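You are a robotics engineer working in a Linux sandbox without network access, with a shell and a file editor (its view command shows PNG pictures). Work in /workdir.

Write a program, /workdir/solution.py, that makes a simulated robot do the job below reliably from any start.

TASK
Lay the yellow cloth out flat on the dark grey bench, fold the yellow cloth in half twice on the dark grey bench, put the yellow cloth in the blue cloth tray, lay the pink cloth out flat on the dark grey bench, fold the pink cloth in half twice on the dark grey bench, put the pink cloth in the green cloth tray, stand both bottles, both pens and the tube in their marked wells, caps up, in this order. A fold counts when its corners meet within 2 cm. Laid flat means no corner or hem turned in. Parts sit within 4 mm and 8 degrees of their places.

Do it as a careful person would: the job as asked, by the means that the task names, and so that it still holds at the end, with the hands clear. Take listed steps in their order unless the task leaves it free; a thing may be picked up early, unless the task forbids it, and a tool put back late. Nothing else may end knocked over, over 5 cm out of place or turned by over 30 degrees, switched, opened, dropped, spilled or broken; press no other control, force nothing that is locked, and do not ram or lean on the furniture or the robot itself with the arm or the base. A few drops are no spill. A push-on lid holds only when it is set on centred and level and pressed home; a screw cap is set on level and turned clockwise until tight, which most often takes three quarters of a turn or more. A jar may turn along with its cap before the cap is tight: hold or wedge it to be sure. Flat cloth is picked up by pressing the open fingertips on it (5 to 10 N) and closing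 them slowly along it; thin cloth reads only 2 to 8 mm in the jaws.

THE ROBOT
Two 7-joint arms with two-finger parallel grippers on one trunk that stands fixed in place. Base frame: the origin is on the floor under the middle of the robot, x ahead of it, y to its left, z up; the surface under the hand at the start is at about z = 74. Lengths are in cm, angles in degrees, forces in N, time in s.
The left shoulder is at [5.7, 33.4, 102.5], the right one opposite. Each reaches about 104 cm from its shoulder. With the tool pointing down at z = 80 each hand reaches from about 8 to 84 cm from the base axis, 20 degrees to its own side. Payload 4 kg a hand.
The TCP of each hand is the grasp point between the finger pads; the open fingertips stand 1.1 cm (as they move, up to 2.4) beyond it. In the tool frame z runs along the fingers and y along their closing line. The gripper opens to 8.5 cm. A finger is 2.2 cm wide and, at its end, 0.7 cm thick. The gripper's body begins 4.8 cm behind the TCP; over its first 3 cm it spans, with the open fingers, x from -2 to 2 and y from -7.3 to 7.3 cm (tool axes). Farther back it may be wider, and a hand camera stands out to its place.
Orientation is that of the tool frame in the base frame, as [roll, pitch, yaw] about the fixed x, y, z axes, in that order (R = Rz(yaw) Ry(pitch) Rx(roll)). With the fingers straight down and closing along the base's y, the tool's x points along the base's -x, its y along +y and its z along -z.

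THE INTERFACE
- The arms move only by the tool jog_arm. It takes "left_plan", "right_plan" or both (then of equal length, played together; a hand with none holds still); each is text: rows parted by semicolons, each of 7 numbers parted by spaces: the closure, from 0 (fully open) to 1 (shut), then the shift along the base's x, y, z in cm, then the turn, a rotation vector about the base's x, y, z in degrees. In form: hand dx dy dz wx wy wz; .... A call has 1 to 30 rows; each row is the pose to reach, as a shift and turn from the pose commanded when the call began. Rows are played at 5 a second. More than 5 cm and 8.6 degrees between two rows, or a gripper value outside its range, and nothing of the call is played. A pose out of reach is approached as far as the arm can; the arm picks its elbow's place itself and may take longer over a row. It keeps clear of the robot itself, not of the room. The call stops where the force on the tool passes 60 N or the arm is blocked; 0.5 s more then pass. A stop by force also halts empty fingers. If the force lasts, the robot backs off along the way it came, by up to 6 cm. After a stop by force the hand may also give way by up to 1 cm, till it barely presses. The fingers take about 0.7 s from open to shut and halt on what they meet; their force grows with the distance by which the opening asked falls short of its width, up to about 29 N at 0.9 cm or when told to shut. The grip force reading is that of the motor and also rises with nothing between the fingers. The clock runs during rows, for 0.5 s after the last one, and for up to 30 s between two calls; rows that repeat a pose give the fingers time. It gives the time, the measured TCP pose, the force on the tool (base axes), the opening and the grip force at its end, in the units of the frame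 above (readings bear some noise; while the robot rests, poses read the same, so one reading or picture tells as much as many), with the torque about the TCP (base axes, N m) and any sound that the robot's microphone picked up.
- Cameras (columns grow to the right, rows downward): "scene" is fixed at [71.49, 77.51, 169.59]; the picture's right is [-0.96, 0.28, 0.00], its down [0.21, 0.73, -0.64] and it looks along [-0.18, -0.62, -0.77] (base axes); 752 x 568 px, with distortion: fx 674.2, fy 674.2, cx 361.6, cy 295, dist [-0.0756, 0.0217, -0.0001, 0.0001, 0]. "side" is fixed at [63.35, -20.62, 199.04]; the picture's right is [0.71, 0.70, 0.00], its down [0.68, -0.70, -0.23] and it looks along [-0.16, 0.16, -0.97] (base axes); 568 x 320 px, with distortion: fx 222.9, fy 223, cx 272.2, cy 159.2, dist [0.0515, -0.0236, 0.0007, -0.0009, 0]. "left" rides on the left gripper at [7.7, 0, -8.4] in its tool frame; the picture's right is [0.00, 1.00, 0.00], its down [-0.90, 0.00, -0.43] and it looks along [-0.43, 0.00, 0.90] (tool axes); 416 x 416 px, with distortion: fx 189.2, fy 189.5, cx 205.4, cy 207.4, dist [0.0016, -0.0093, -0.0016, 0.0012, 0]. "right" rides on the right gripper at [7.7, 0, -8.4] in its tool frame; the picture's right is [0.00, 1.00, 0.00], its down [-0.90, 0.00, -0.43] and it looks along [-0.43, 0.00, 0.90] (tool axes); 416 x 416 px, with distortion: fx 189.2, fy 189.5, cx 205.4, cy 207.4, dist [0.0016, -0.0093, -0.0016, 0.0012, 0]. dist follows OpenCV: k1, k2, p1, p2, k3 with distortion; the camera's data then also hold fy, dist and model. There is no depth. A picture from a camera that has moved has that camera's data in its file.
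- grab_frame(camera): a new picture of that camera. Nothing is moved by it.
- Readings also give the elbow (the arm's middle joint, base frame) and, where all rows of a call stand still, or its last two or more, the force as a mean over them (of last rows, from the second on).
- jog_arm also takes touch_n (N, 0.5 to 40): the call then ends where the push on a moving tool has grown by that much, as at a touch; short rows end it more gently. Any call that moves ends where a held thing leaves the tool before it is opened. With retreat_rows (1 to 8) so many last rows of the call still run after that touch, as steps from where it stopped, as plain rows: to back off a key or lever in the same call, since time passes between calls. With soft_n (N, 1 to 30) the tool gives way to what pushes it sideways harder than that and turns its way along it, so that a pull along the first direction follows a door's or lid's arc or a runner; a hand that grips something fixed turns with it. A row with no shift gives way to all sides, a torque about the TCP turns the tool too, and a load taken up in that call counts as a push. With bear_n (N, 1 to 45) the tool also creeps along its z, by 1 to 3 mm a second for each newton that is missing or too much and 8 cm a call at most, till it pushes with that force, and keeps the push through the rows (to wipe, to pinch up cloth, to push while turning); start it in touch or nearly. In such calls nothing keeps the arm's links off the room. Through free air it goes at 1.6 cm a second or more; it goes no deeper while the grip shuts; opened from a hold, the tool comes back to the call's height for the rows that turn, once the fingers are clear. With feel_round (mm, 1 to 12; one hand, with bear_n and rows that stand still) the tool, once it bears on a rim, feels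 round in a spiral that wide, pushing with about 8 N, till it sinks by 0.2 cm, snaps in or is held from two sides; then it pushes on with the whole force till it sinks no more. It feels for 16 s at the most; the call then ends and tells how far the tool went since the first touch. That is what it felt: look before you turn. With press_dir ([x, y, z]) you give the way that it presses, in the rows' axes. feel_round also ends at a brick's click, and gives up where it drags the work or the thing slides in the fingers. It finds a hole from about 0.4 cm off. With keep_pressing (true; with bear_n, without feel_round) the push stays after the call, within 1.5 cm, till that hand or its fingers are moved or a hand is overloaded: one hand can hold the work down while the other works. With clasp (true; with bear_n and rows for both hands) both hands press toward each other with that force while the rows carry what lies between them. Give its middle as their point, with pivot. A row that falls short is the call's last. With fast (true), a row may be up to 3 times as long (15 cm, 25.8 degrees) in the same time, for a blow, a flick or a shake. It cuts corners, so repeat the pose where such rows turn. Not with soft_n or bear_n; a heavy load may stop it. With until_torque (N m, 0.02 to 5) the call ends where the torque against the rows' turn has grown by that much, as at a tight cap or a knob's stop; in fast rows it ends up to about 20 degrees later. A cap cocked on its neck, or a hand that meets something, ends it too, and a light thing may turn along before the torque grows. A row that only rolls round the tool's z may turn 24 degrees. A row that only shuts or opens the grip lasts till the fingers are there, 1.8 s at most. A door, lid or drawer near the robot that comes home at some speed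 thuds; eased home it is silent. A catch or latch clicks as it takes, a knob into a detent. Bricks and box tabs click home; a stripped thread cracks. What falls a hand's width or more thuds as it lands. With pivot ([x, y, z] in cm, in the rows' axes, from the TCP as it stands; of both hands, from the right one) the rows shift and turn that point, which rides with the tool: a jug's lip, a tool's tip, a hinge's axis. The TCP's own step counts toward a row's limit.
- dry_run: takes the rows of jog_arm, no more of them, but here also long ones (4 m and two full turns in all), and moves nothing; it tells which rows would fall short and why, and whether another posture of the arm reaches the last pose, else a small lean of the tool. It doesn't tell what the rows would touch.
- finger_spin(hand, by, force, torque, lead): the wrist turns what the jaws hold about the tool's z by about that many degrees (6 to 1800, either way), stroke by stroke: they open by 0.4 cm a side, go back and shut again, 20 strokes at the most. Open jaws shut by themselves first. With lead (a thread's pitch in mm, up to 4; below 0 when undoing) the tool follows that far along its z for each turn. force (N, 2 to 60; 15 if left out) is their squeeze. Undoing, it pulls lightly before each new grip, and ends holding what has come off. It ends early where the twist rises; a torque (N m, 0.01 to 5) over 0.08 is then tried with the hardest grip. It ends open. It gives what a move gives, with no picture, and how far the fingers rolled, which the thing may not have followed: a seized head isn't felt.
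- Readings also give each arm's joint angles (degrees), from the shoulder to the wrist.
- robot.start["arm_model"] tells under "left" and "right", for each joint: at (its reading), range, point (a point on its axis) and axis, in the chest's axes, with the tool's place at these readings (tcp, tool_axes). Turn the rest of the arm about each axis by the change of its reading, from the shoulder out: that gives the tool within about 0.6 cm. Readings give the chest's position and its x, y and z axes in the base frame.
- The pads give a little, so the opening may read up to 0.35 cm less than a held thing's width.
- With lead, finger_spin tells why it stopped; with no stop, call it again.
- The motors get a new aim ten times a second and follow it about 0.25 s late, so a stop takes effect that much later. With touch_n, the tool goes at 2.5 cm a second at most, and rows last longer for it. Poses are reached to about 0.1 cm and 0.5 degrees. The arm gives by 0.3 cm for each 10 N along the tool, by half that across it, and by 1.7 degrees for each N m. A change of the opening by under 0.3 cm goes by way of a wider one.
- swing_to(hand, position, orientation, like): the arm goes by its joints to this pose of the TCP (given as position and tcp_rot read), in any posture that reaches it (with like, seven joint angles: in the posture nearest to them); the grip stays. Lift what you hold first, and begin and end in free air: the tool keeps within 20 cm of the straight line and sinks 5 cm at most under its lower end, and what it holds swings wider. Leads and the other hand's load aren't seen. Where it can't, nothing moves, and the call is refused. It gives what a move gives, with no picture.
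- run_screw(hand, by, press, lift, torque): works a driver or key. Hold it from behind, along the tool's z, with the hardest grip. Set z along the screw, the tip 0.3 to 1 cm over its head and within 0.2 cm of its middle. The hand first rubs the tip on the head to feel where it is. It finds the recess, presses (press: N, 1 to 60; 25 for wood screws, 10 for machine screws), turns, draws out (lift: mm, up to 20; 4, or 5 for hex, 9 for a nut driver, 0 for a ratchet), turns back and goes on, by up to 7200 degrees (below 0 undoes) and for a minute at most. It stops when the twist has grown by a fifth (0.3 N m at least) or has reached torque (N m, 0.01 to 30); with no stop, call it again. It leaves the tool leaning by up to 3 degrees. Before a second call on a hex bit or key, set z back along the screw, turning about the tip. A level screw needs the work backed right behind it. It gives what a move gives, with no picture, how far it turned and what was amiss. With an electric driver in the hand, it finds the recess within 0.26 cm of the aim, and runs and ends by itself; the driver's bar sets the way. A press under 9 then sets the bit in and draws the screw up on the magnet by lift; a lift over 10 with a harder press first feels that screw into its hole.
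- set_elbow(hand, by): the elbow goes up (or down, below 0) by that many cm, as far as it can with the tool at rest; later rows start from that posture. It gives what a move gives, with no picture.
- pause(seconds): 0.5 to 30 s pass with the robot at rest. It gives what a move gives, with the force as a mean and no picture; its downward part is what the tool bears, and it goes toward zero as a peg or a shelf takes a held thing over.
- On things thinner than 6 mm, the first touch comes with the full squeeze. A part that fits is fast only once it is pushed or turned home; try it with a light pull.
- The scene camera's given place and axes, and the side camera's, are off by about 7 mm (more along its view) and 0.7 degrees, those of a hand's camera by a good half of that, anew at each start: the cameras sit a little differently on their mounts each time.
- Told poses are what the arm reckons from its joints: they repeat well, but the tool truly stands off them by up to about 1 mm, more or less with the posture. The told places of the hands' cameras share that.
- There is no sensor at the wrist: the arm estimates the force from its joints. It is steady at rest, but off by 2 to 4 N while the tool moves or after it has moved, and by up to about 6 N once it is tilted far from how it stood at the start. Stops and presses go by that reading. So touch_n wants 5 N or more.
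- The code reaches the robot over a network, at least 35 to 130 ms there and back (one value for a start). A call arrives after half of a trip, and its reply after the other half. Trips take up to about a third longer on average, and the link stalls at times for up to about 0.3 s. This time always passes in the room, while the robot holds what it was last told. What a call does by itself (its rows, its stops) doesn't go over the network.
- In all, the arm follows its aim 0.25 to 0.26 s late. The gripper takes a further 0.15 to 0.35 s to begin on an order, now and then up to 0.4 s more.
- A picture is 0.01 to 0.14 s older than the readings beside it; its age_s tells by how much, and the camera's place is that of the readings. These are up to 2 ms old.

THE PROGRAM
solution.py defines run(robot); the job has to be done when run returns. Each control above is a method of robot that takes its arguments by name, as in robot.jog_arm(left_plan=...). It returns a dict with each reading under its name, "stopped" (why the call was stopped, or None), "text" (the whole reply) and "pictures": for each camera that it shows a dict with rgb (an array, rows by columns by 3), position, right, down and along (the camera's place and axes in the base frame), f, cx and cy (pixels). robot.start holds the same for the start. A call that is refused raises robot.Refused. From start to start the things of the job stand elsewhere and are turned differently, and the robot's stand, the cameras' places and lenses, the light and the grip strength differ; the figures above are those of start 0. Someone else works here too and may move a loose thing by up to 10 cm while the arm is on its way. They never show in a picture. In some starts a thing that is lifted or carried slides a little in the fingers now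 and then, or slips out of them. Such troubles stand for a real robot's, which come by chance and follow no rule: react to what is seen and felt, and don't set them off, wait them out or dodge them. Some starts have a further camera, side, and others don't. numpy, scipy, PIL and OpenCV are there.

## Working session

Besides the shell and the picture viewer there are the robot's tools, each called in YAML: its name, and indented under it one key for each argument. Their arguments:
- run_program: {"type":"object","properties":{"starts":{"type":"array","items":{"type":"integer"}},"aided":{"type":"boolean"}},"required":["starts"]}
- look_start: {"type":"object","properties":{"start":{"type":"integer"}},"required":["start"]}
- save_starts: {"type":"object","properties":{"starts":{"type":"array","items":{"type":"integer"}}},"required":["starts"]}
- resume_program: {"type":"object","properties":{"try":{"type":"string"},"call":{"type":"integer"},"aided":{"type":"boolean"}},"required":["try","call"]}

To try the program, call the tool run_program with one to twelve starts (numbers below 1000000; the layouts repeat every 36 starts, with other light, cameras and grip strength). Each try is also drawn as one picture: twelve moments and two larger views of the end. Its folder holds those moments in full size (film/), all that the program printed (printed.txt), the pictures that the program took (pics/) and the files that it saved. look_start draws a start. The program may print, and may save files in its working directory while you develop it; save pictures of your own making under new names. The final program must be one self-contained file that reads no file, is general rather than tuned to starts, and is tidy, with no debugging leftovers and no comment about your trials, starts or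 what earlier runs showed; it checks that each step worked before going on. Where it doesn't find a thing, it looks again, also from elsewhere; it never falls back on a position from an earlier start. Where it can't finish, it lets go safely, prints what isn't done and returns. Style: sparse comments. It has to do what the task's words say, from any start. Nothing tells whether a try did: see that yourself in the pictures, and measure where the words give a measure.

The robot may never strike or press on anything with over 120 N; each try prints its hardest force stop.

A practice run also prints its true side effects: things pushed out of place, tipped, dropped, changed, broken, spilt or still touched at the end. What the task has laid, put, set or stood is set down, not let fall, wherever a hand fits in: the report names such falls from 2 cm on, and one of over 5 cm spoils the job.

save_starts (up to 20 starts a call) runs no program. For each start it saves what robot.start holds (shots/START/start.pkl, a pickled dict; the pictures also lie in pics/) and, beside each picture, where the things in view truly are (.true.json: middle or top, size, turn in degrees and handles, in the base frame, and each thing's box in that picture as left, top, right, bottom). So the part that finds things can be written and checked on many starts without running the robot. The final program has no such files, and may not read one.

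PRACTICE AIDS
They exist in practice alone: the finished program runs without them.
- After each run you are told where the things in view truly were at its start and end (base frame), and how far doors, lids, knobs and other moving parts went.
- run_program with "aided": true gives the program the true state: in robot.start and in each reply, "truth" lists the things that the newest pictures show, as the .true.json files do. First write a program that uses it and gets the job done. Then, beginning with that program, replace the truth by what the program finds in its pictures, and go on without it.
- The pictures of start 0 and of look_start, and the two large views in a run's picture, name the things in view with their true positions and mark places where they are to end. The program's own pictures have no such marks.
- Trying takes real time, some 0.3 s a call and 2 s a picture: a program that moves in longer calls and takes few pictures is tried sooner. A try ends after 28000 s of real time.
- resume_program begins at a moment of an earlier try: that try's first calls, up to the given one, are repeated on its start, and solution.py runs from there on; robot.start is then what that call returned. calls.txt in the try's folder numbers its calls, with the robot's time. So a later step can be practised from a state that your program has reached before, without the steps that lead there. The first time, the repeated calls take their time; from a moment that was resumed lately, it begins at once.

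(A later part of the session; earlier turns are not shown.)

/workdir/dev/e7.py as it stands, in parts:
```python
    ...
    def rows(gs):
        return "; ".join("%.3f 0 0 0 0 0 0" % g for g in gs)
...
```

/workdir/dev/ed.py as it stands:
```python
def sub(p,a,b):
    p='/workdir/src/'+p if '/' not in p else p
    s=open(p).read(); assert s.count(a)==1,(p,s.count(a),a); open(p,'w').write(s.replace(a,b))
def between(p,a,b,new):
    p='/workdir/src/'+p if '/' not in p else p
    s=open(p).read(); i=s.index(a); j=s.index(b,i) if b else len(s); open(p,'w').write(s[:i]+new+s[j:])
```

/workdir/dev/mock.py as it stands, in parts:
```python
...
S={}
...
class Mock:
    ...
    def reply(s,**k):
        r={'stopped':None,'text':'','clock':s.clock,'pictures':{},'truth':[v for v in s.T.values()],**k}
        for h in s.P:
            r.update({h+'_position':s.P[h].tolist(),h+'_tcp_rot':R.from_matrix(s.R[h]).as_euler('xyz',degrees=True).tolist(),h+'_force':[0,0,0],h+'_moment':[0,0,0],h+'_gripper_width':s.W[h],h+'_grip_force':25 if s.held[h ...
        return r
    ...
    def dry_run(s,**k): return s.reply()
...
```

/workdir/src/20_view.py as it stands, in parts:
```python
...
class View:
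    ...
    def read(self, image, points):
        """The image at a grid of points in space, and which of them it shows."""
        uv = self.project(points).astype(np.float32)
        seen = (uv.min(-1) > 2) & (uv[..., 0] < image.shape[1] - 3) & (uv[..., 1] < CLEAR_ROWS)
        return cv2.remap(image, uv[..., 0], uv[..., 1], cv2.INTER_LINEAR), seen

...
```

```bash
cd /workdir && cat src/30_shape.py src/20_view.py; cat dev/mock.py dev/build.py
```

```text
# ---------------------------------------------------------------- cloth outlines

CLOTH = 27.5
HALF = CLOTH / 2
Corner = namedtuple("Corner", "xy index edges runs")


class Patch:
    """A cloth's outline and creases, as it lies on the bench."""

    def __init__(self, views, colour, z, mask, seen):
        self.views, self.colour, self.level = views, colour, z
        cells = outline(mask)
        self.mask = cv2.fillPoly(np.zeros(MAP_SHAPE, np.uint8), [cells[:, ::-1].copy()], 1)
        self.rim = MAP_CORNER + CELL * cells
        self.area = float(self.mask.sum()) * CELL ** 2
        self.middle = MAP_CORNER + CELL * np.argwhere(self.mask).mean(0)
        self.whole = not (cv2.dilate(self.mask, np.ones((5, 5))) > seen).any()
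        self.depth = CELL * cv2.distanceTransform(self.mask, cv2.DIST_L2, 5)
        self.slopes, count = np.zeros((2, *MAP_SHAPE)), np.zeros(MAP_SHAPE)
        for view in views:
            light, shown = view.from_above(np.log(view.hsv[..., 2] + 0.05), z)
            shown = cv2.erode((shown & (view.from_above(view.shade(colour), z)[0] > 0)).astype(np.uint8), np.ones((7, 7)))
            self.slopes += np.array(np.gradient(cv2.GaussianBlur(light, (0, 0), 1.5))) / CELL * shown
            count += shown
        self.slopes /= np.maximum(count, 1)

    @staticmethod
    def sample(image, points):
        cells = np.clip(np.round((np.asarray(points) - MAP_CORNER) / CELL).astype(int), 0, np.array(MAP_SHAPE) - 1)
        return image[..., cells[..., 0], cells[..., 1]]

    def slopes_round(self, xy, radius):
        offsets = np.argwhere(np.ones((21, 21))) / 10 - 1
        return self.sample(self.slopes, xy + radius * offsets[np.hypot(*offsets.T) <= 1])

    def roughness(self, xy, radius=3.2):
        return float(np.percentile(np.hypot(*self.slopes_round(xy, radius)), 90))

    def over_creases(self, xy):
        """The direction that crosses the creases round a place."""
        slopes = self.slopes_round(xy, 3.5)
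        return np.linalg.eigh(slopes @ slopes.T)[1][:, 1]

    def walk(self, index, way):
        """Rim points from one on, in one direction."""
        return self.rim[(index + way * np.arange(len(self.rim) // 2)) % len(self.rim)]

    @cached_property
    def corners(self):
        """The square corners of the rim, each with the directions and lengths of its two straight edges."""
        ahead, behind = np.roll(self.rim, -12, 0) - self.rim, np.roll(self.rim, 12, 0) - self.rim
        bend = np.sum(ahead * behind, 1) / np.linalg.norm(ahead, axis=1).clip(0.1) / np.linalg.norm(behind, axis=1).clip(0.1)
        convex = self.sample(self.mask, self.rim + (ahead + behind) / 3) > 0
        found = []
        for i in np.flatnonzero(convex & (bend > -0.5) & (bend == np.max([np.roll(bend, k) for k in range(-10, 11)], axis=0))):
            lines, runs = [], []
            for way in (1, -1):
                points = self.walk(i, way)
                near = points[5:30].astype(np.float32)
                along = cv2.fitLine(near, cv2.DIST_L2, 0, 0.01, 0.01)[:2, 0].astype(float)
                lines.append((along * np.sign(along @ (near[-1] - near[0])), near.mean(0)))
                ends = range(10, len(points), 2)
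                stray = (np.abs((points[:n] - points[0]) @ across(unit(points[n] - points[0]))).max() for n in ends)
                last = next((n for n, s in zip(ends, stray) if s > 0.55 + 0.02 * n * CELL), ends[-1])
                runs.append(norm(points[last - 4] - points[0]))
            edges = [along for along, _ in lines]
            if abs(edges[0] @ edges[1]) < 0.3 and min(runs) > 3.5:
                xy = np.linalg.solve([across(e) for e in edges], [across(e) @ on for e, on in lines])
                if norm(xy - self.rim[i]) < 1.0 and all(norm(xy - c.xy) > 2 for c in found):
                    found.append(Corner(xy, int(i), edges, runs))
        for k, xy in enumerate(self.quad if self.dent < 0.9 else ()):  # a tip that is turned in hides its corner
            i = int(np.argmin(np.linalg.norm(self.rim - xy, axis=1)))
            hems = sorted((self.quad[j % 4] - xy for j in (k - 1, k + 1)), key=lambda hem: -unit(hem) @ (self.walk(i, 1)[30] - xy))
            if norm(self.rim[i] - xy) < 2.4 and abs(unit(hems[0]) @ unit(hems[1])) < 0.15 and all(norm(xy - c.xy) > 3 for c in found):
                found.append(Corner(xy, i, [unit(hem) for hem in hems], [norm(hem) for hem in hems]))
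        return found

    @cached_property
    def quad(self):
        """Corners of the four straight lines that fit the rim best."""
        box = cv2.boxPoints(cv2.minAreaRect(self.rim.astype(np.float32))).astype(float)
        for _ in range(2):
            lines = []
            for a, b in zip(box, np.roll(box, -1, 0)):
                along, normal = unit(b - a), across(unit(b - a))
                t, off = (self.rim - a) @ along, (self.rim - a) @ normal
                near = self.rim[(t > 2) & (t < norm(b - a) - 2) & (np.abs(off) < 2.5)]
                if len(near) > 10:
                    fit = cv2.fitLine(near.astype(np.float32), cv2.DIST_L1, 0, 0.01, 0.01)[:, 0].astype(float)
                    normal, a = across(fit[:2]), fit[2:]
                lines.append((normal, normal @ a))
            pairs = [(lines[k - 1], lines[k]) for k in range(4)]
            if min(abs(across(p[0]) @ q[0]) for p, q in pairs) < 0.7:
                break
            box = np.array([np.linalg.solve([p[0], q[0]], [p[1], q[1]]) for p, q in pairs])
        return box

    @cached_property
    def sides(self):
        return np.linalg.norm(np.roll(self.quad, -1, 0) - self.quad, axis=1)

    @cached_property
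    def middles(self):
        return (self.quad + np.roll(self.quad, -1, 0)) / 2

    @cached_property
    def partings(self):
        """How far the rim and its four straight lines part at most: along the sides, and at the corners too."""
        border = np.concatenate([np.linspace(a, b, 100) for a, b in zip(self.quad, np.roll(self.quad, -1, 0))])
        apart = np.linalg.norm(border[:, None] - self.rim, axis=-1)
        gaps = np.concatenate([apart.min(1), apart.min(0)])
        from_corner = np.linalg.norm(np.concatenate([border, self.rim])[:, None] - self.quad, axis=-1).min(1)
        return float(gaps[from_corner > 3.5].max(initial=0)), float(gaps.max())

    @property
    def dent(self):
        return self.partings[0]

    def spans(self, length, width, slack, dent, notch):
        """Whether the outline is a neat rectangle of this size."""
        sides = np.roll(self.sides, int(self.sides[::2].sum() < self.sides[1::2].sum()))
        return self.whole and np.abs(sides - [length, width] * 2).max() < slack and self.dent < dent and self.partings[1] < notch

    def notch(self, corner, hems):
        """Where the two hems near a corner would meet, and how far the cloth falls short of that place."""
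        normals, offsets = [across(hem) for hem in hems], []
        for hem, normal in zip(hems, normals):
            along, off = (self.rim - corner) @ hem, (self.rim - corner) @ normal
            near = off[(along > 3) & (along < 8) & (np.abs(off) < 1.5)]
            if len(near) < 10:
                return None
            offsets.append(np.median(near))
        meeting = corner + np.linalg.solve(normals, offsets)
        return meeting, float(((self.rim - meeting) @ unit(hems[0] + hems[1])).min())


def find_patch(views, colour, z):
    shade, seen = blend(views, [v.shade(colour) for v in views], z)
    mask = cv2.morphologyEx((shade > 0).astype(np.uint8), cv2.MORPH_CLOSE, np.ones((3, 3)))
    mask = next(blobs(cv2.morphologyEx(mask, cv2.MORPH_OPEN, np.ones((2, 2)), anchor=(0, 0)) & mask), None)
    return Patch(views, colour, z, mask, seen) if mask is not None and mask.sum() * CELL ** 2 > 60 else None

# ---------------------------------------------------------------- pictures

CAMERA = np.array([7.7, 0.0, -8.4])
CLEAR_ROWS = 232
MAP_CORNER, MAP_SHAPE, CELL = np.array([12.0, -66.0]), (470, 660), 0.2
# Hue range and least saturation, once the bench is made neutral grey.
COLOURS = {
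    "yellow": (41, 60, 0.42), "pink": (-26, -2, 0.24), "red": (-4, 14, 0.42), "orange": (26, 46, 0.34),
    "green": (105, 165, 0.2), "blue": (205, 232, 0.3),
}


class View:
    """A hand camera's picture, with the camera's mounting error taken out."""

    def __init__(self, picture, hand, mount):
        self.picture, self.hand = picture, hand
        self.rgb = picture["rgb"]
        self.focal = np.array([picture["f"], picture.get("fy", picture["f"])])
        self.middle = np.array([picture["cx"], picture["cy"]])
        self.dist = np.array(picture.get("dist", np.zeros(5)), float)
        self.shades = {}
        self.remount(mount)

    def remount(self, mount):
        told = np.array([self.picture[k] for k in ("right", "down", "along")], float).T
        self.place = np.array(self.picture["position"], float) + told @ mount[:3]
        self.axes = told @ Rotation.from_rotvec(mount[3:], degrees=True).as_matrix()

    def project(self, points):
        d = (np.asarray(points, float) - self.place) @ self.axes
        x, y = (d[..., i] / np.maximum(d[..., 2], 1e-3) for i in (0, 1))
        k1, k2, p1, p2, _ = self.dist
        r = np.minimum(x * x + y * y, 3.0)
        gain = 1 + k1 * r + k2 * r * r
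        u = x * gain + 2 * p1 * x * y + p2 * (r + 2 * x * x)
        v = y * gain + p1 * (r + 2 * y * y) + 2 * p2 * x * y
        return np.stack([u, v], -1) * self.focal + self.middle

    def rays(self, pixels):
        plain = ((np.asarray(pixels, float).reshape(-1, 2) - self.middle) / self.focal)[:, None]
        xy = cv2.undistortPoints(plain, np.eye(3), self.dist)[:, 0]
        return np.column_stack([xy, np.ones(len(xy))]) @ self.axes.T

    def on_level(self, pixels, z):
        rays = self.rays(pixels)
        return (self.place + rays * ((z - self.place[2]) / rays[:, 2:]))[:, :2]

    def read(self, image, points):
        """The image at a grid of points in space, and which of them it shows."""
        uv = self.project(points).astype(np.float32)
        seen = (uv.min(-1) > 2) & (uv[..., 0] < image.shape[1] - 3) & (uv[..., 1] < CLEAR_ROWS)
        return cv2.remap(image, uv[..., 0], uv[..., 1], cv2.INTER_LINEAR), seen

    def from_above(self, image, z):
        """The image as a map of the level z (rows along x, columns along y), and where it shows that level."""
        points = MAP_CORNER + CELL * np.moveaxis(np.indices(MAP_SHAPE), 0, -1)
        return self.read(image, np.dstack([points, np.full(MAP_SHAPE, z)]))

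    @cached_property
    def clear(self):
        """The pixels that the open fingers don't cover."""
        rows, columns = np.indices(self.rgb.shape[:2])
        return (rows < CLEAR_ROWS) | ((rows < 315) & (np.abs(columns - self.middle[0]) < 22))

    @cached_property
    def hsv(self):
        """Hue, saturation and brightness, with the bench as neutral grey of brightness 1."""
        rgb = cv2.GaussianBlur(self.rgb.astype(np.float32), (0, 0), 0.6)
        pixels = np.argwhere(np.ones((CLEAR_ROWS // 4, rgb.shape[1] // 4))) * 4
        places, samples = self.on_level(pixels[:, ::-1], BENCH), rgb[pixels[:, 0], pixels[:, 1]]
        dull = np.ptp(samples, axis=1) < 0.33 * samples.max(1)
        central = dull & (np.abs(places - [58, 0]) < [26, 38]).all(1)
        samples = samples[central if central.sum() > 300 else dull]
        low, high = np.percentile(samples.sum(1), [20, 50])
        grey = samples[(samples.sum(1) >= low) & (samples.sum(1) <= high)].mean(0)
        return cv2.cvtColor(rgb / grey, cv2.COLOR_RGB2HSV)

    def shade(self, colour):
        """From 1 where a pixel has the colour to -1 where it has not."""
        if colour not in self.shades:
            hue, saturation, light = np.moveaxis(self.hsv, -1, 0)
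            if colour == "white":
                fit = np.minimum((light - 1.55) / 0.3, (0.3 - saturation) / 0.1)
            elif colour == "black":
                fit = np.minimum((0.72 - light) / 0.15, (0.45 - saturation) / 0.1)
            else:
                low, high, least = COLOURS[colour]
                inside = (high - low) / 2 - np.abs(wrap(hue - (low + high) / 2))
                fit = np.minimum(np.minimum(inside / 2, (saturation - least) / 0.12), (light - 0.3) / 0.1)
            self.shades[colour] = np.clip(fit, -1, 1).astype(np.float32)
        return self.shades[colour]


def blend(views, images, z):
    """Mean map of the level z over the views that show each place; -1 where none does."""
    maps = [view.from_above(image, z) for view, image in zip(views, images)]
    count = sum(seen.astype(np.float32) for _, seen in maps)
    return np.where(count > 0, sum(image * seen for image, seen in maps) / np.maximum(count, 1), -1), count > 0


def blobs(mask):
    """The mask's connected pieces, largest first."""
    count, labels, stats, _ = cv2.connectedComponentsWithStats(mask.astype(np.uint8))
    return (labels == i for i in sorted(range(1, count), key=lambda i: -stats[i, cv2.CC_STAT_AREA]))


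def outline(mask):
    contours = cv2.findContours(mask.astype(np.uint8), cv2.RETR_EXTERNAL, cv2.CHAIN_APPROX_NONE)[0]
    return max(contours, key=len)[:, 0, ::-1]


def calibrate(views):
    """The camera's offset from its told place that makes the rays to like marks in the views meet."""
    z = BENCH + 1
    maps = []
    for view in views:
        light = np.log(view.rgb.astype(np.float32).mean(2) + 10)
        light, seen = view.from_above(light, z)
        detail = cv2.GaussianBlur(light, (0, 0), 1) - cv2.GaussianBlur(light, (0, 0), 12)
        maps.append((np.clip(128 + 110 * detail, 0, 255).astype(np.uint8), cv2.erode(seen.astype(np.uint8), np.ones((21, 21)))))
    pairs = []
    for i, j in itertools.permutations(range(len(views)), 2):
        (first, seen_first), (second, seen_second) = maps[i], maps[j]
        marks = cv2.goodFeaturesToTrack(first, 120, 0.03, 6, mask=seen_first & seen_second, blockSize=7)
        if marks is None:
            continue
        there, found, misfit = cv2.calcOpticalFlowPyrLK(first, second, marks, None, winSize=(13, 13), maxLevel=2)
        back = cv2.calcOpticalFlowPyrLK(second, first, there, None, winSize=(13, 13), maxLevel=2)[0]
        good = (found[:, 0] == 1) & (np.linalg.norm(back - marks, axis=-1)[:, 0] < 0.4) & (misfit[:, 0] < 12)
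        if good.any():
            places = [np.column_stack([MAP_CORNER + CELL * m[good, 0, ::-1], np.full(good.sum(), z)]) for m in (marks, there)]
            pairs.append((views[i], views[i].project(places[0]), views[j], views[j].project(places[1])))

    def misses(mount):
        for view in views:
            view.remount(mount)
        gaps = [mount / 0.25 * 0.05]
        for first, pixels, second, others in pairs:
            rays, base = first.rays(pixels), second.place - first.place
            normal = np.cross(rays, base)
            other = second.rays(others)
            gap = np.sum(normal * other, 1) / np.linalg.norm(normal, axis=1) / np.linalg.norm(other, axis=1)
            gaps.append(gap * (second.place[2] - z))
        return np.concatenate(gaps)

    mount = np.zeros(6)
    for scale in (0.3, 0.1, 0.05):
        mount = least_squares(misses, mount, loss="cauchy", f_scale=scale).x
    for view in views:
        view.remount(mount)
    left = misses(mount)  #D
    log("mount", mount, "marks", len(left), "median gap", float(np.median(np.abs(left))))  #D
    return mount

"""Crude offline robot, only to catch exceptions and slow planning.  python3 dev/mock.py LAYOUT"""
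import sys,json,pickle,os,time,numpy as np,cv2
from scipy.spatial.transform import Rotation as R
os.chdir('/workdir/v')
S={}
exec(compile(open('/workdir/solution.py').read(),'/workdir/solution.py','exec'),S)
COL={'white':(235,235,235),'blue':(40,90,200),'red':(200,45,35),'orange':(230,160,30),'black':(20,20,20),'green':(40,160,80),'yellow':(235,200,50),'pink':(235,140,155)}
class Refused(Exception): pass
class Mock:
    Refused=Refused
    def __init__(s,n):
        s.T=json.load(open(f'/workdir/shots/{n}/all.json')); st=pickle.load(open(f'/workdir/shots/{n}/start.pkl','rb'))
        s.cam=st['pictures']['left']; s.clock=0
        s.P={h:np.array(st[h+'_position'],float) for h in ('left','right')}
        s.R={h:R.from_euler('xyz',st[h+'_tcp_rot'],degrees=True).as_matrix() for h in s.P}
        s.W={h:8.5 for h in s.P}; s.held={h:None for h in s.P}
        s.items={}
        for k in S['KIT']:
            t=s.T[k.name]; ax=np.array([0,0,1.]) if t['tilt']<45 else np.append(S['heading'](t['yaw']-90),0)
            s.items[k.name]=[k,np.array(t['centre'])-ax*k.cap.high/2,ax]
        s.cloth={c:np.array(s.T[c+' cloth']['corners'])[:,:2] for c in ('yellow','pink')}
        for c in s.cloth: s.cloth[c]=s.cloth[c].mean(0)+np.array([[-10,-6],[10,-5],[7,7],[-8,6]])
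        s.stage={'yellow':0,'pink':0}
        rng=np.random.default_rng(0); s.dots=np.c_[rng.uniform(25,100,500),rng.uniform(-55,55,500),np.full(500,74.)]
        s.start=s.reply(); s.start['pictures']={h:s.pic(h) for h in s.P}
    def reply(s,**k):
        r={'stopped':None,'text':'','clock':s.clock,'pictures':{},'truth':[v for v in s.T.values()],**k}
        for h in s.P:
            r.update({h+'_position':s.P[h].tolist(),h+'_tcp_rot':R.from_matrix(s.R[h]).as_euler('xyz',degrees=True).tolist(),h+'_force':[0,0,0],h+'_moment':[0,0,0],h+'_gripper_width':s.W[h],h+'_grip_force':25 if s.held[h] else 0,h+'_joint angles':[0]*7,h+'_elbow':[0,0,0]})
        return r
    def pic(s,h):
        A=s.R[h]; p=dict(s.cam); p.update(position=s.P[h]+A@[7.7,0,-8.4],right=A@[0,1,0],down=A@[-.9026,0,-.4306],along=A@[-.4306,0,.9026],rgb=None)
        v=S['View'](p,h,np.zeros(6)); im=np.full((832,832,3),80,np.uint8)
        def poly(pts,c):
            pts=np.array(pts,float).reshape(-1,3)
            if ((pts-v.place)@v.axes[:,2]).min()<2: return
            uv=v.project(pts)*2+.5
            if np.abs(uv).max()<6000: cv2.fillConvexPoly(im,cv2.convexHull(np.round(uv*8).astype(np.int32)),c,cv2.LINE_8,3)
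        ring=np.array([S['heading'](a) for a in range(0,360,15)])
        for d in s.dots: poly(d+np.c_[ring[::4]*.4,np.zeros(6)],(110,110,110))
        for c in ('blue','green'):
            t=s.T[c+' cloth tray']; poly([[t['centre'][0]+a,t['centre'][1]+b,76.5] for a in(-9.75,9.75) for b in(-9.75,9.75)],COL[c])
        for c,q in s.cloth.items(): poly(np.c_[q,np.full(len(q),74.2)],COL[c])
        t=s.T['kit block']; B=S['Block'](*t['centre'][:2],t['yaw'])
        poly([[*B.place([a,b]),77] for a in(-8.5,8.5) for b in(-5.5,5.5)],COL['white'])
        for k in S['KIT']:
            poly(np.c_[B.place(k.well)+ring*(k.body.radius+.12),np.full(24,77)],(90,90,90))
            poly([[*B.place(np.add(k.well,[a,b-k.body.radius-.8])),77] for a in(-2,2) for b in(-.45,.45)],COL[k.body.colour])
        for k,f,ax in sorted(s.items.values(),key=lambda i:-np.linalg.norm(i[1]-v.place)):
            u=S['unit'](np.cross(ax,[1,.1,.1])); rr=ring@[u,np.cross(ax,u)]
            for part in (k.body,k.cap):
                poly([f+ax*z+rr*part.radius for z in(max(part.low,2.5*(ax[2]>.9 and f[2]>74.3)),part.high)],(95,95,95) if part.colour=='white' else COL[part.colour])
                if ax[2]>.5: poly(f+ax*part.high+rr*part.radius,COL[part.colour])
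        p['rgb']=cv2.resize(im,(416,416),interpolation=cv2.INTER_AREA); return p
    def grab_frame(s,camera): s.clock+=.1; return s.reply(pictures={camera:s.pic(camera)} if camera in s.P else {})
    def dry_run(s,**k): return s.reply()
    def pause(s,seconds): s.clock+=seconds; return s.reply()
    def jog_arm(s,**k):
        plans={h:np.array([r.split() for r in k[h+'_plan'].split(';')],float) for h in s.P if h+'_plan' in k}
        assert len({len(p) for p in plans.values()})==1,'unequal'
        s.clock+=.2*len(next(iter(plans.values())))+.5
        for h,rows in plans.items():
            assert len(rows)<=30 and np.isfinite(rows).all() and rows[:,0].min()>=0 and rows[:,0].max()<=1
            p0,R0=s.P[h].copy(),s.R[h].copy()
            for r in rows:
                p,A=p0+r[1:4],R.from_rotvec(r[4:],degrees=True).as_matrix()@R0
                if 'bear_n' in k: p[2]=74+S['tip_length'](8.5*(1-r[0])) if not isinstance(s.held[h],tuple) else p[2]
                else: assert np.linalg.norm(p-s.P[h])<=(15 if k.get('fast') else 5.001),('step',np.linalg.norm(p-s.P[h]))
                assert np.degrees(R.from_matrix(A@s.R[h].T).magnitude())<=8.6,'turn'
                if np.linalg.norm(p-30.95*A[:,2]-S['SHOULDER'][h])>72.5: print('OUT OF REACH',h,p)
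                s.P[h],s.R[h]=p,A; w=8.5*(1-r[0]); H=s.held[h]
                if isinstance(H,tuple):
                    it=s.items[H[0]]; it[1],it[2]=p+A@H[1],A@H[2]
                    if w>2*it[0].body.radius+.3:
                        s.held[h]=None; print('  released',H[0],it[1].round(2),it[2].round(2))
                    else: w=2*it[0].body.radius
                elif H:
                    if w>1.5:
                        s.held[h]=None
                        if not any(s.held.values()): s.next(H,p)
                    else: w=.3
                else:
                    for n,(kd,f,ax) in s.items.items():
                        d=p-f; t=d@ax
                        if 0<t<kd.cap.high and np.linalg.norm(d-t*ax)<3 and abs((d-t*ax)@A[:,1])<1 and w<2*kd.body.radius: s.held[h]=(n,A.T@(f-p),A.T@ax); w=2*kd.body.radius
                    for c,q in s.cloth.items():
                        if not s.held[h] and w<.3 and np.ptp(rows[:,0])>.3 and np.abs(rows[:,1:3]).max()<.3 and p[2]<79 and cv2.pointPolygonTest(q.astype(np.float32),tuple(p[:2]),True)>-1: s.held[h]=c; w=.3; s.hands=sum(map(bool,s.held.values()))
                s.W[h]=w
        if len(plans)==2 or True:
            g=S['gap'](*(S['pose_from'](h,s.P[h],s.R[h],1-s.W[h]/8.5).spheres() for h in s.P))
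            if g<0: print('HANDS TOUCH',round(g,2),s.P)
        return s.reply()
    def next(s,c,p):
        m=(s.P['left']+s.P['right'])[:2]/2; sq=lambda a,b,t=0:np.array([[-a,-b],[a,-b],[a,b],[-a,b]])/2@R.from_euler('z',t,degrees=True).as_matrix()[:2,:2]
        if s.hands==1:
            s.cloth[c]=s.cloth[c]-s.cloth[c].mean(0)+p[:2]+([0,2] if s.stage[c]>3 else [0,5])
        else:
            s.stage[c]+=1; n=s.stage[c]; z=np.array([48,m[1]+5*(n>4)])
            s.cloth[c]={1:z+[[-10,-11],[12,-11],[12,9],[0,12],[-5,5]],2:z+[[-10,-13.7],[12,-13.7],[12,13.7],[-3,13.7]],3:z+sq(27.5,27.5,3),4:z+sq(13.7,27.5,2)}.get(n,z+sq(13.7,13.7,2))
        print('  cloth',c,'stage',s.stage[c],s.cloth[c].mean(0).round(1))
m=Mock(int(sys.argv[1])); t=time.time()
S['run'](m); print('done clock %.0f real %.0f'%(m.clock,time.time()-t))
import sys,glob,re
# build.py [final] [extra files...] -> solution.py
args=sys.argv[1:]
final='final' in args
extra=[a for a in args if a!='final']
txt=''.join(open(f).read() for f in sorted(glob.glob('/workdir/src/*.py')))
for f in extra: txt+='\n'+open(f).read()
if final:
    txt=''.join(l for l in txt.splitlines(True) if not l.rstrip().endswith('#D'))
    txt=re.sub(r'\n{4,}','\n\n\n',txt).rstrip()+'\n'
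compile(txt,'solution.py','exec')
open('/workdir/solution.py','w').write(txt)
```

```bash
cd /workdir && python3 - <<'E'
exec(open('dev/ed.py').read())
sub('dev/mock.py',"np.ptp(rows[:,0])>.3 and","np.ptp(rows[:,0])>.03 and")
sub('dev/mock.py',"            s.cloth[c]=s.cloth[c]-s.cloth[c].mean(0)+p[:2]+([0,2] if s.stage[c]>3 else [0,5])","            s.cloth[c]=s.cloth[c]-s.cloth[c].mean(0)+p[:2]+([0,7.5] if s.stage[c]>3 else [0,5])")
sub('dev/mock.py',"    def dry_run(s,**k)","    def swing_to(s,hand,position,orientation,like=None):\n        s.P[hand]=np.array(position,float); s.R[hand]=R.from_euler('xyz',orientation,degrees=True).as_matrix(); print('swing',hand); return s.reply()\n    def dry_run(s,**k)")
sub('dev/mock.py',"h+'_joint angles':[0]*7","h+'_joint angles':[0]*6+[146-S['SIDE'][h]*S['pose_from'](h,s.P[h],s.R[h],0).yaw]")
E
python3 dev/build.py && for n in 0 11; do (timeout 500 python3 dev/mock.py $n 2>&1 | uniq -c | head -50); grep -E "RUNWAY|NOSE|STOWED|DONE" v/log.txt | head -20; done
```

```text
      1   released cleaner bottle [51.47 21.1  73.85] [-0. -0.  1.]
      2   cloth pink stage 0 [79.  -5.1]
      1   cloth yellow stage 1 [49.8 -1.3]
      1   cloth yellow stage 2 [50.8 -2.1]
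      1   cloth yellow stage 3 [48.  -2.1]
      1   cloth yellow stage 4 [48.  -1.1]
      1   cloth yellow stage 5 [48.  -0.5]
      1   cloth yellow stage 5 [ 59.2 -28.5]
      1   cloth pink stage 1 [49.8 -1.3]
      1   cloth pink stage 2 [50.8 -2.1]
      1   cloth pink stage 3 [48.  -2.1]
      1   cloth pink stage 4 [48.  -1.1]
      1   cloth pink stage 5 [48.  -0.5]
      1   cloth pink stage 5 [ 36.8 -28.5]
      1   released alcohol bottle [67.83 29.5  74.2 ] [0. 0. 1.]
      1   released cleaner bottle [62.62 31.94 74.05] [-0.  0.  1.]
      1   released flux pen [67.5  35.33 74.16] [-0. -0.  1.]
      1   released oil pen [62.3  37.76 74.17] [-0. -0.  1.]
      1   released swab tube [57.73 34.18 74.2 ] [-0.  0.  1.]
      1 done clock 528 real 23
DONE freeing the bench
RUNWAY 0.0 [53.0, -1.1] [1.0, 0.0] 28
RUNWAY 3.74 [52.0, -5.1] [0.0, -1.0] 28
NOSE [47.66, -7.3] [-0.03, -1.0] lacking -1.0
STOWED [59.2, -29.5] [59.18, -28.66] margin 2.4
DONE the yellow cloth
RUNWAY 0.0 [53.0, -1.1] [1.0, 0.0] 28
RUNWAY 3.51 [40.0, -5.1] [0.0, -1.0] 28
NOSE [47.58, -7.31] [-0.04, -1.0] lacking -0.99
STOWED [36.8, -29.5] [36.81, -28.65] margin 2.4
DONE the pink cloth
DONE the alcohol bottle
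DONE the cleaner bottle
DONE the flux pen
DONE the oil pen
DONE the swab tube
      2   cloth pink stage 0 [ 79.  -20.1]
      1   cloth yellow stage 1 [ 49.8 -16.3]
      1   cloth yellow stage 2 [ 50.8 -17.1]
      1   cloth yellow stage 3 [ 48.  -17.1]
      1   cloth yellow stage 4 [ 48.  -16.1]
      1   cloth yellow stage 5 [ 48.  -14.6]
      1   cloth yellow stage 5 [ 54.2 -43.5]
      1   cloth pink stage 1 [ 49.8 -16.3]
      1   cloth pink stage 2 [ 50.8 -17.1]
      1   cloth pink stage 3 [ 48.  -17.1]
      1   cloth pink stage 4 [ 48.  -16.1]
      1   cloth pink stage 5 [ 48.  -14.6]
      1   cloth pink stage 5 [ 31.8 -43.5]
      1   released alcohol bottle [69.87  9.43 74.2 ] [ 0. -0.  1.]
      1   released cleaner bottle [64.23 10.33 74.15] [-0. -0.  1.]
      1   released flux pen [67.92 14.95 74.18] [0. 0. 1.]
      1   released oil pen [62.26 15.85 74.19] [-0. -0.  1.]
      1   released swab tube [58.86 11.15 74.2 ] [-0. -0.  1.]
      1 done clock 525 real 23
DONE freeing the bench
RUNWAY 0.33 [49.0, -16.1] [1.0, 0.0] 28
RUNWAY 3.02 [54.0, -20.1] [0.0, -1.0] 7
NOSE [47.66, -21.43] [-0.03, -1.0] lacking -1.87
STOWED [54.3, -44.5] [54.18, -43.65] margin 2.4
DONE the yellow cloth
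RUNWAY 0.33 [49.0, -16.1] [1.0, 0.0] 28
RUNWAY 4.68 [52.0, -20.1] [0.0, -1.0] 7
NOSE [47.59, -21.42] [-0.04, -1.0] lacking -1.88
STOWED [31.8, -44.5] [31.81, -43.65] margin 2.4
DONE the pink cloth
DONE the alcohol bottle
DONE the cleaner bottle
DONE the flux pen
DONE the oil pen
DONE the swab tube
```

```bash
cd /workdir && cat src/60_kit.py
```

```text
# ---------------------------------------------------------------- the kit

KIT_YAWS = range(-15, 286, 15)
PROBES = [(0, 0), (0.3, 0), (-0.3, 0), (0, 0.25), (0, -0.25), (0.6, 0), (-0.6, 0), (0.9, 0), (-0.9, 0)]
Grip = namedtuple("Grip", "height yaw tilt end_yaw end_tilt")


def grip_pose(item, grip):
    """The open hand round the thing; it leans only about its closing line, so that the pads lie along the thing."""
    width = 2 * item.kind.body.radius
    if item.standing:
        q = pose(np.zeros(3), grip.yaw, grip.tilt * heading(grip.yaw))
        q = q.but(p=item.foot + grip.height * UP - q.axes[:, 2])
    else:
        yaw = wrap(bearing(item.axis), grip.yaw, 180)
        q = touching((item.foot + grip.height * item.axis)[:2], yaw, grip.tilt * heading(yaw), width, BENCH + max(0.15, width / 2 - 1.2))
    return q.but(grip=closure(width + 2.4))


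def end_pose(item, grip, foot):
    """The hand with the thing's foot at its new place."""
    start = grip_pose(item, grip)
    yaw = start.yaw + grip.end_yaw - grip.yaw if grip.end_tilt == grip.tilt and not item.standing else grip.end_yaw
    q = pose(np.zeros(3), yaw, grip.end_tilt * heading(yaw), closure(2 * item.kind.body.radius + 1.2))
    return q.but(p=foot - q.axes @ start.axes.T @ (item.foot - start.p))


class Kit:
    """The bottles, the pens and the tube, all handled by the left hand."""

    hand = "left"

    def __init__(self, rig):
        self.rig = rig
        self.block, self.measured = None, False
        self.items, self.placed = {}, []
        self.taken = None

    @property
    def empty(self):
        return [kind for kind in KIT if kind not in self.placed]

    def in_well(self, kind):
        return Item(kind, at(self.block.place(kind.well), WELL_FLOOR), UP)

    def obstacles(self, but=None):
        things = [self.in_well(kind) if kind in self.placed else self.items.get(kind) for kind in KIT if kind is not but]
        return np.concatenate([thing.spheres() for thing in [self.block, *things] if thing] + [np.zeros((0, 4))])

    def raised(self, q, load=0.0):
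        """The pose, high enough for the hand and a load that hangs so far below it to pass over the kit."""
        top = max([BENCH + 9.5] + [WELL_FLOOR + kind.cap.high for kind in self.placed])
        under = max(load, (q.p[2] - q.spheres()[:, 2] + q.spheres()[:, 3]).max())
        return q.but(p=at(q.p, max(q.p[2], top + 1.5 + under)))

    def way_to(self, q, load=0.0):
        here = self.rig.pose(self.hand)
        ends = [self.raised(here, load), self.raised(q, load)]
        return [reaching(self.hand, end.but(p=at(end.p, max(e.p[2] for e in ends)))) for end in ends] + [q]

    def go(self, q, load=0.0):
        way = self.way_to(q, load)
        if self.rig.move({self.hand: way}) and not (load and self.rig.width(self.hand) < 0.5):
            self.rig.travel({self.hand: way[1]})
            self.rig.travel({self.hand: q})

    # ---- looking

    def view_of(self, xy, yaw, height, load=0.0):
        """A picture from about straight above a place."""
        q = pose(at(xy + 7.7 * heading(yaw), BENCH + height), yaw, grip=self.rig.grip[self.hand] if load else 0)
        self.go(reaching(self.hand, q), load)
        return self.rig.look(self.hand)

    def search(self, find, last=None):
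        """Looks from place after place, first round where it last was, till find gives something for the views."""
        places = [(46, 22, 170), (46, 40, 120), (66, 36, 200), (66, 16, 150), (34, 30, 200), (44, 2, 120)]
        views = []
        for x, y, yaw in ([] if last is None else [(*last[:2], 150)]) + places:
            views.append(self.view_of(np.array([x, y]), yaw, 30))
            found = find(views)
            if found:
                return found
        return None

    def locate(self, kind, views=(), last=None):
        item = find_item(kind, views, self.block) or self.search(lambda views: find_item(kind, views, self.block), last)
        if not item:
            raise Trouble(f"the {kind.name} was not found")
        self.items[kind] = item

    def locate_all(self, views):
        self.block = find_block(views, self.empty) or self.search(lambda views: find_block(views, self.empty))
        if not self.block:
            raise Trouble("the kit block was not found")
        for kind in KIT:
            self.locate(kind, views)

    def measure(self, load=0.0):
        """Finds the block's exact place; the first time from two sides, which also trues the camera."""
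        rig, hand = self.rig, self.hand
        for attempt in range(3):
            near = float(np.clip(rig.pose(hand).yaw, 110, 230)) if attempt == 0 else 100 + 50 * attempt
            views = [self.view_of(self.block.middle, yaw, 20 + 6 * attempt + load, load) for yaw in ([near] if self.measured else [75, 250])]
            for rough in (self.block, None):
                rough = rough or find_block(views, self.empty)
                block, mount = fit_block(views, rough, self.empty, rig.mount[hand], not self.measured) if rough else (None, None)
                if block:
                    self.block, rig.mount[hand], self.measured = block, mount, True
                    log("TRUE block", rig.thing("kit block") and [rig.thing("kit block")[k] for k in ("centre", "yaw")])  #D
                    return views
        raise Trouble("the wells were not found")

    # ---- choosing a grip

    def crowding(self, q, obstacles):
        spheres = q.spheres()
        room = min(gap(spheres, obstacles), (spheres[10:, 2] - spheres[10:, 3]).min() - BENCH)
        return math.inf if room < -0.3 else 4 * max(0, 1.2 - room) ** 2

    def grips(self, item, foot, upright):
        """The ways to take the thing and to set it down, cheapest first."""
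        obstacles = self.obstacles(but=item.kind)
        if item.standing:
            starts = [(yaw, tilt, tilt) for tilt in range(-40, 41, 10) for yaw in KIT_YAWS]
        else:
            yaws = [yaw for yaw in bearing(item.axis) + np.arange(-360, 541, 180) if KIT_YAWS[0] - 20 < yaw < KIT_YAWS[-1] + 15]
            starts = [(yaw, -side * tilt, side * (90 * upright - tilt)) for yaw in yaws for tilt in (45, 38, 30, 20, 10, 0)
                      for side in [np.sign(heading(yaw) @ item.axis[:2])]]

        heights = (6.0, 8.5, 11.0) if item.kind.cap.high > 12 else (5.7, 6.8)

        def cost(q):
            if not (in_reach(self.hand, q) and in_reach(self.hand, self.raised(q, 7))):
                return math.inf
            return self.crowding(q, obstacles) + norm(q.lean) / 25 + (abs(q.yaw - 146) / 110) ** 2 + max(0, 34 - norm(q.wrist - SHOULDER[self.hand])) / 6

        found, ends = [], {}
        for height, (yaw, tilt, end_tilt) in itertools.product(heights, starts):
            first = cost(grip_pose(item, Grip(height, yaw, tilt, 0, 0))) + 0.25 * (height - heights[0])
            for end_yaw in (KIT_YAWS if upright else [yaw]) if first < math.inf else ():
                grip, end = Grip(height, yaw, tilt, end_yaw, end_tilt), (height, end_yaw, end_tilt)
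                if end not in ends:
                    ends[end] = cost(end_pose(item, grip, foot))
                found.append((first + ends[end] + abs(end_yaw - yaw) / 150, grip))
        self.costs = sorted(found)[:1]  #D
        return [grip for total, grip in sorted(found) if total < math.inf]

    def plan(self, item, foot, upright):
        tried = []
        for grip in self.grips(item, foot, upright):
            if all(np.abs(np.subtract(grip, other))[1:].sum() > 25 for other in tried):
                start, end = grip_pose(item, grip), end_pose(item, grip, foot)
                if self.rig.can_follow(self.hand, self.way_to(start) + [self.raised(start, 9), reaching(self.hand, self.raised(end, 9)), end]):
                    log("GRIP", item.kind.name, np.array(grip, float), "tried", len(tried))  #D
                    return grip
                tried.append(grip)
                if len(tried) > 40:
                    break
        raise Trouble(f"the hand has no way to take the {item.kind.name}")

    # ---- moves

    def holds(self, kind):
        return -0.6 < self.rig.width(self.hand) - 2 * kind.body.radius < 0.3

    def release(self, kind):
        rig, hand = self.rig, self.hand
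        self.taken = None
        rig.play({hand: [rig.pose(hand).but(grip=closure(2 * kind.body.radius + 1.2))] * 3})
        rig.move({hand: reaching(hand, self.raised(rig.pose(hand)))}, step=3)

    def pick(self, kind, foot, upright):
        """Looks again from just above the thing, grips it and lifts it; gives the grip."""
        rig, hand = self.rig, self.hand
        for _ in range(6):
            item = self.items[kind]
            grip = self.plan(item, foot, upright)
            self.go(grip_pose(item, grip).shifted([0, 0, 7]))
            view = rig.look(hand)
            seen, fit = item.refined([view])
            log("LOOK", kind.name, seen.middle, seen.axis, fit, seen.likeness([view]), "TRUE", rig.thing(kind.name) and [rig.thing(kind.name)[k] for k in ("centre", "yaw", "tilt")])  #D
            if fit < LIKELY:
                self.locate(kind, [view], item.middle)
                continue
            self.items[kind] = seen
            if norm(seen.foot - item.foot) > 0.9:
                continue
            q = grip_pose(seen, grip)
            if not rig.move({hand: [q.shifted([0, 0, 4]), q]}, step=1.2):
                rig.play({hand: [q.but(grip=g) for g in np.linspace(q.grip, 1, 6)[1:]]})
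                if self.holds(kind):
                    self.taken = kind, q
                    rig.move({hand: self.raised(q, 7).but(grip=1.0)}, step=2.5)
                    if self.holds(kind):
                        return grip
            self.release(kind)
            self.locate(kind, last=item.middle)
        raise Trouble(f"the {kind.name} could not be picked up")

    def set_down(self, kind, q):
        """Lowers the thing till it touches the bench and lets go."""
        self.go(q.but(grip=1.0).shifted([0, 0, 3.5]), load=9)
        if self.holds(kind):
            self.rig.move({self.hand: q.but(grip=1.0).shifted([0, 0, -0.1])}, step=0.4, touch_n=7)
        self.release(kind)

    def insert(self, kind, q):
        """Lowers the thing into its well, probing beside the spot while it meets the rim; tells whether it is in."""
        rig, hand = self.rig, self.hand
        rim = BLOCK_TOP - WELL_FLOOR
        q = q.but(grip=1.0)
        self.go(q.shifted([0, 0, rim + 3.5]), load=9)
        rig.call("grab_frame", camera=hand); t = rig.thing(kind.name); log("HOVER", kind.name, "well", self.block.place(kind.well), "expect z", WELL_FLOOR + rim + 3.5 + kind.cap.high / 2, "TRUE", t and [t[k] for k in ("centre", "yaw", "tilt")])  #D
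        for ahead, aside in PROBES:
            if not self.holds(kind):
                return False
            spot = q.p[:2] + ahead * heading(q.yaw) + aside * heading(q.yaw + 90)
            rig.move({hand: [q.but(p=at(spot, z)) for z in (rig.pose(hand).p[2], q.p[2] - 0.3)]}, step=0.35, touch_n=7)
            here = rig.pose(hand)
            log("INSERT", kind.name, (ahead, aside), "height", here.p[2] - q.p[2])  #D
            if here.p[2] - q.p[2] < rim - 0.9:
                return self.holds(kind)
            rig.move({hand: here.but(p=at(here.p, max(here.p[2], q.p[2] + rim) + 0.5))})
        return False

    # ---- steps

    def move_aside(self, kind, foot):
        for _ in range(3):
            item = self.items[kind]
            grip = self.pick(kind, foot, item.standing)
            item = self.items[kind]
            self.set_down(kind, end_pose(item, grip, foot))
            view = self.view_of(item._replace(foot=foot).middle[:2] - [4, 0], 150, 22)
            self.items[kind], fit = item._replace(foot=foot).refined([view])
            if fit > LIKELY:
                return
            self.locate(kind, [view], foot)
        raise Trouble(f"the {kind.name} could not be moved aside")

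    def stand(self, kind):
        self.measure()
        for _ in range(6):
            grip = self.pick(kind, self.in_well(kind).foot, True)
            item = self.items[kind]
            if not self.insert(kind, end_pose(item, grip, self.in_well(kind).foot)) and self.holds(kind):
                self.set_down(*self.taken)
                self.measure()
                continue
            self.placed.append(kind)
            self.release(kind)
            if self.stands(kind):
                return
            self.placed.pop()
            self.measure()
            if self.stands(kind):
                return self.placed.append(kind)
            self.locate(kind, last=self.block.middle)
        raise Trouble(f"the {kind.name} would not go into its well")

    def stands(self, kind):
        """Whether the well's dark mouth is filled and the thing's colour shows above it."""
        well, coloured = self.block.place(kind.well), int(kind.body.colour == "white")
        mouth = np.array([[at(well + part * kind.body.radius * heading(a), BLOCK_TOP) for a in range(0, 360, 30)] for part in (0.25, 0.6)])
        for yaw in (150, 90, 230, 30):
            view = self.view_of(well + 9 * heading(yaw + 180), yaw, 24)
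            light = np.median(view.read(view.hsv[..., 2], mouth)[0])
            fit = self.in_well(kind).likeness([view])
            log("STANDS", kind.name, fit, float(light), "TRUE", self.rig.thing(kind.name) and [self.rig.thing(kind.name)[k] for k in ("centre", "tilt")])  #D
            if light > 0.72 and fit[coloured] > -0.62:
                return True
        return False
```

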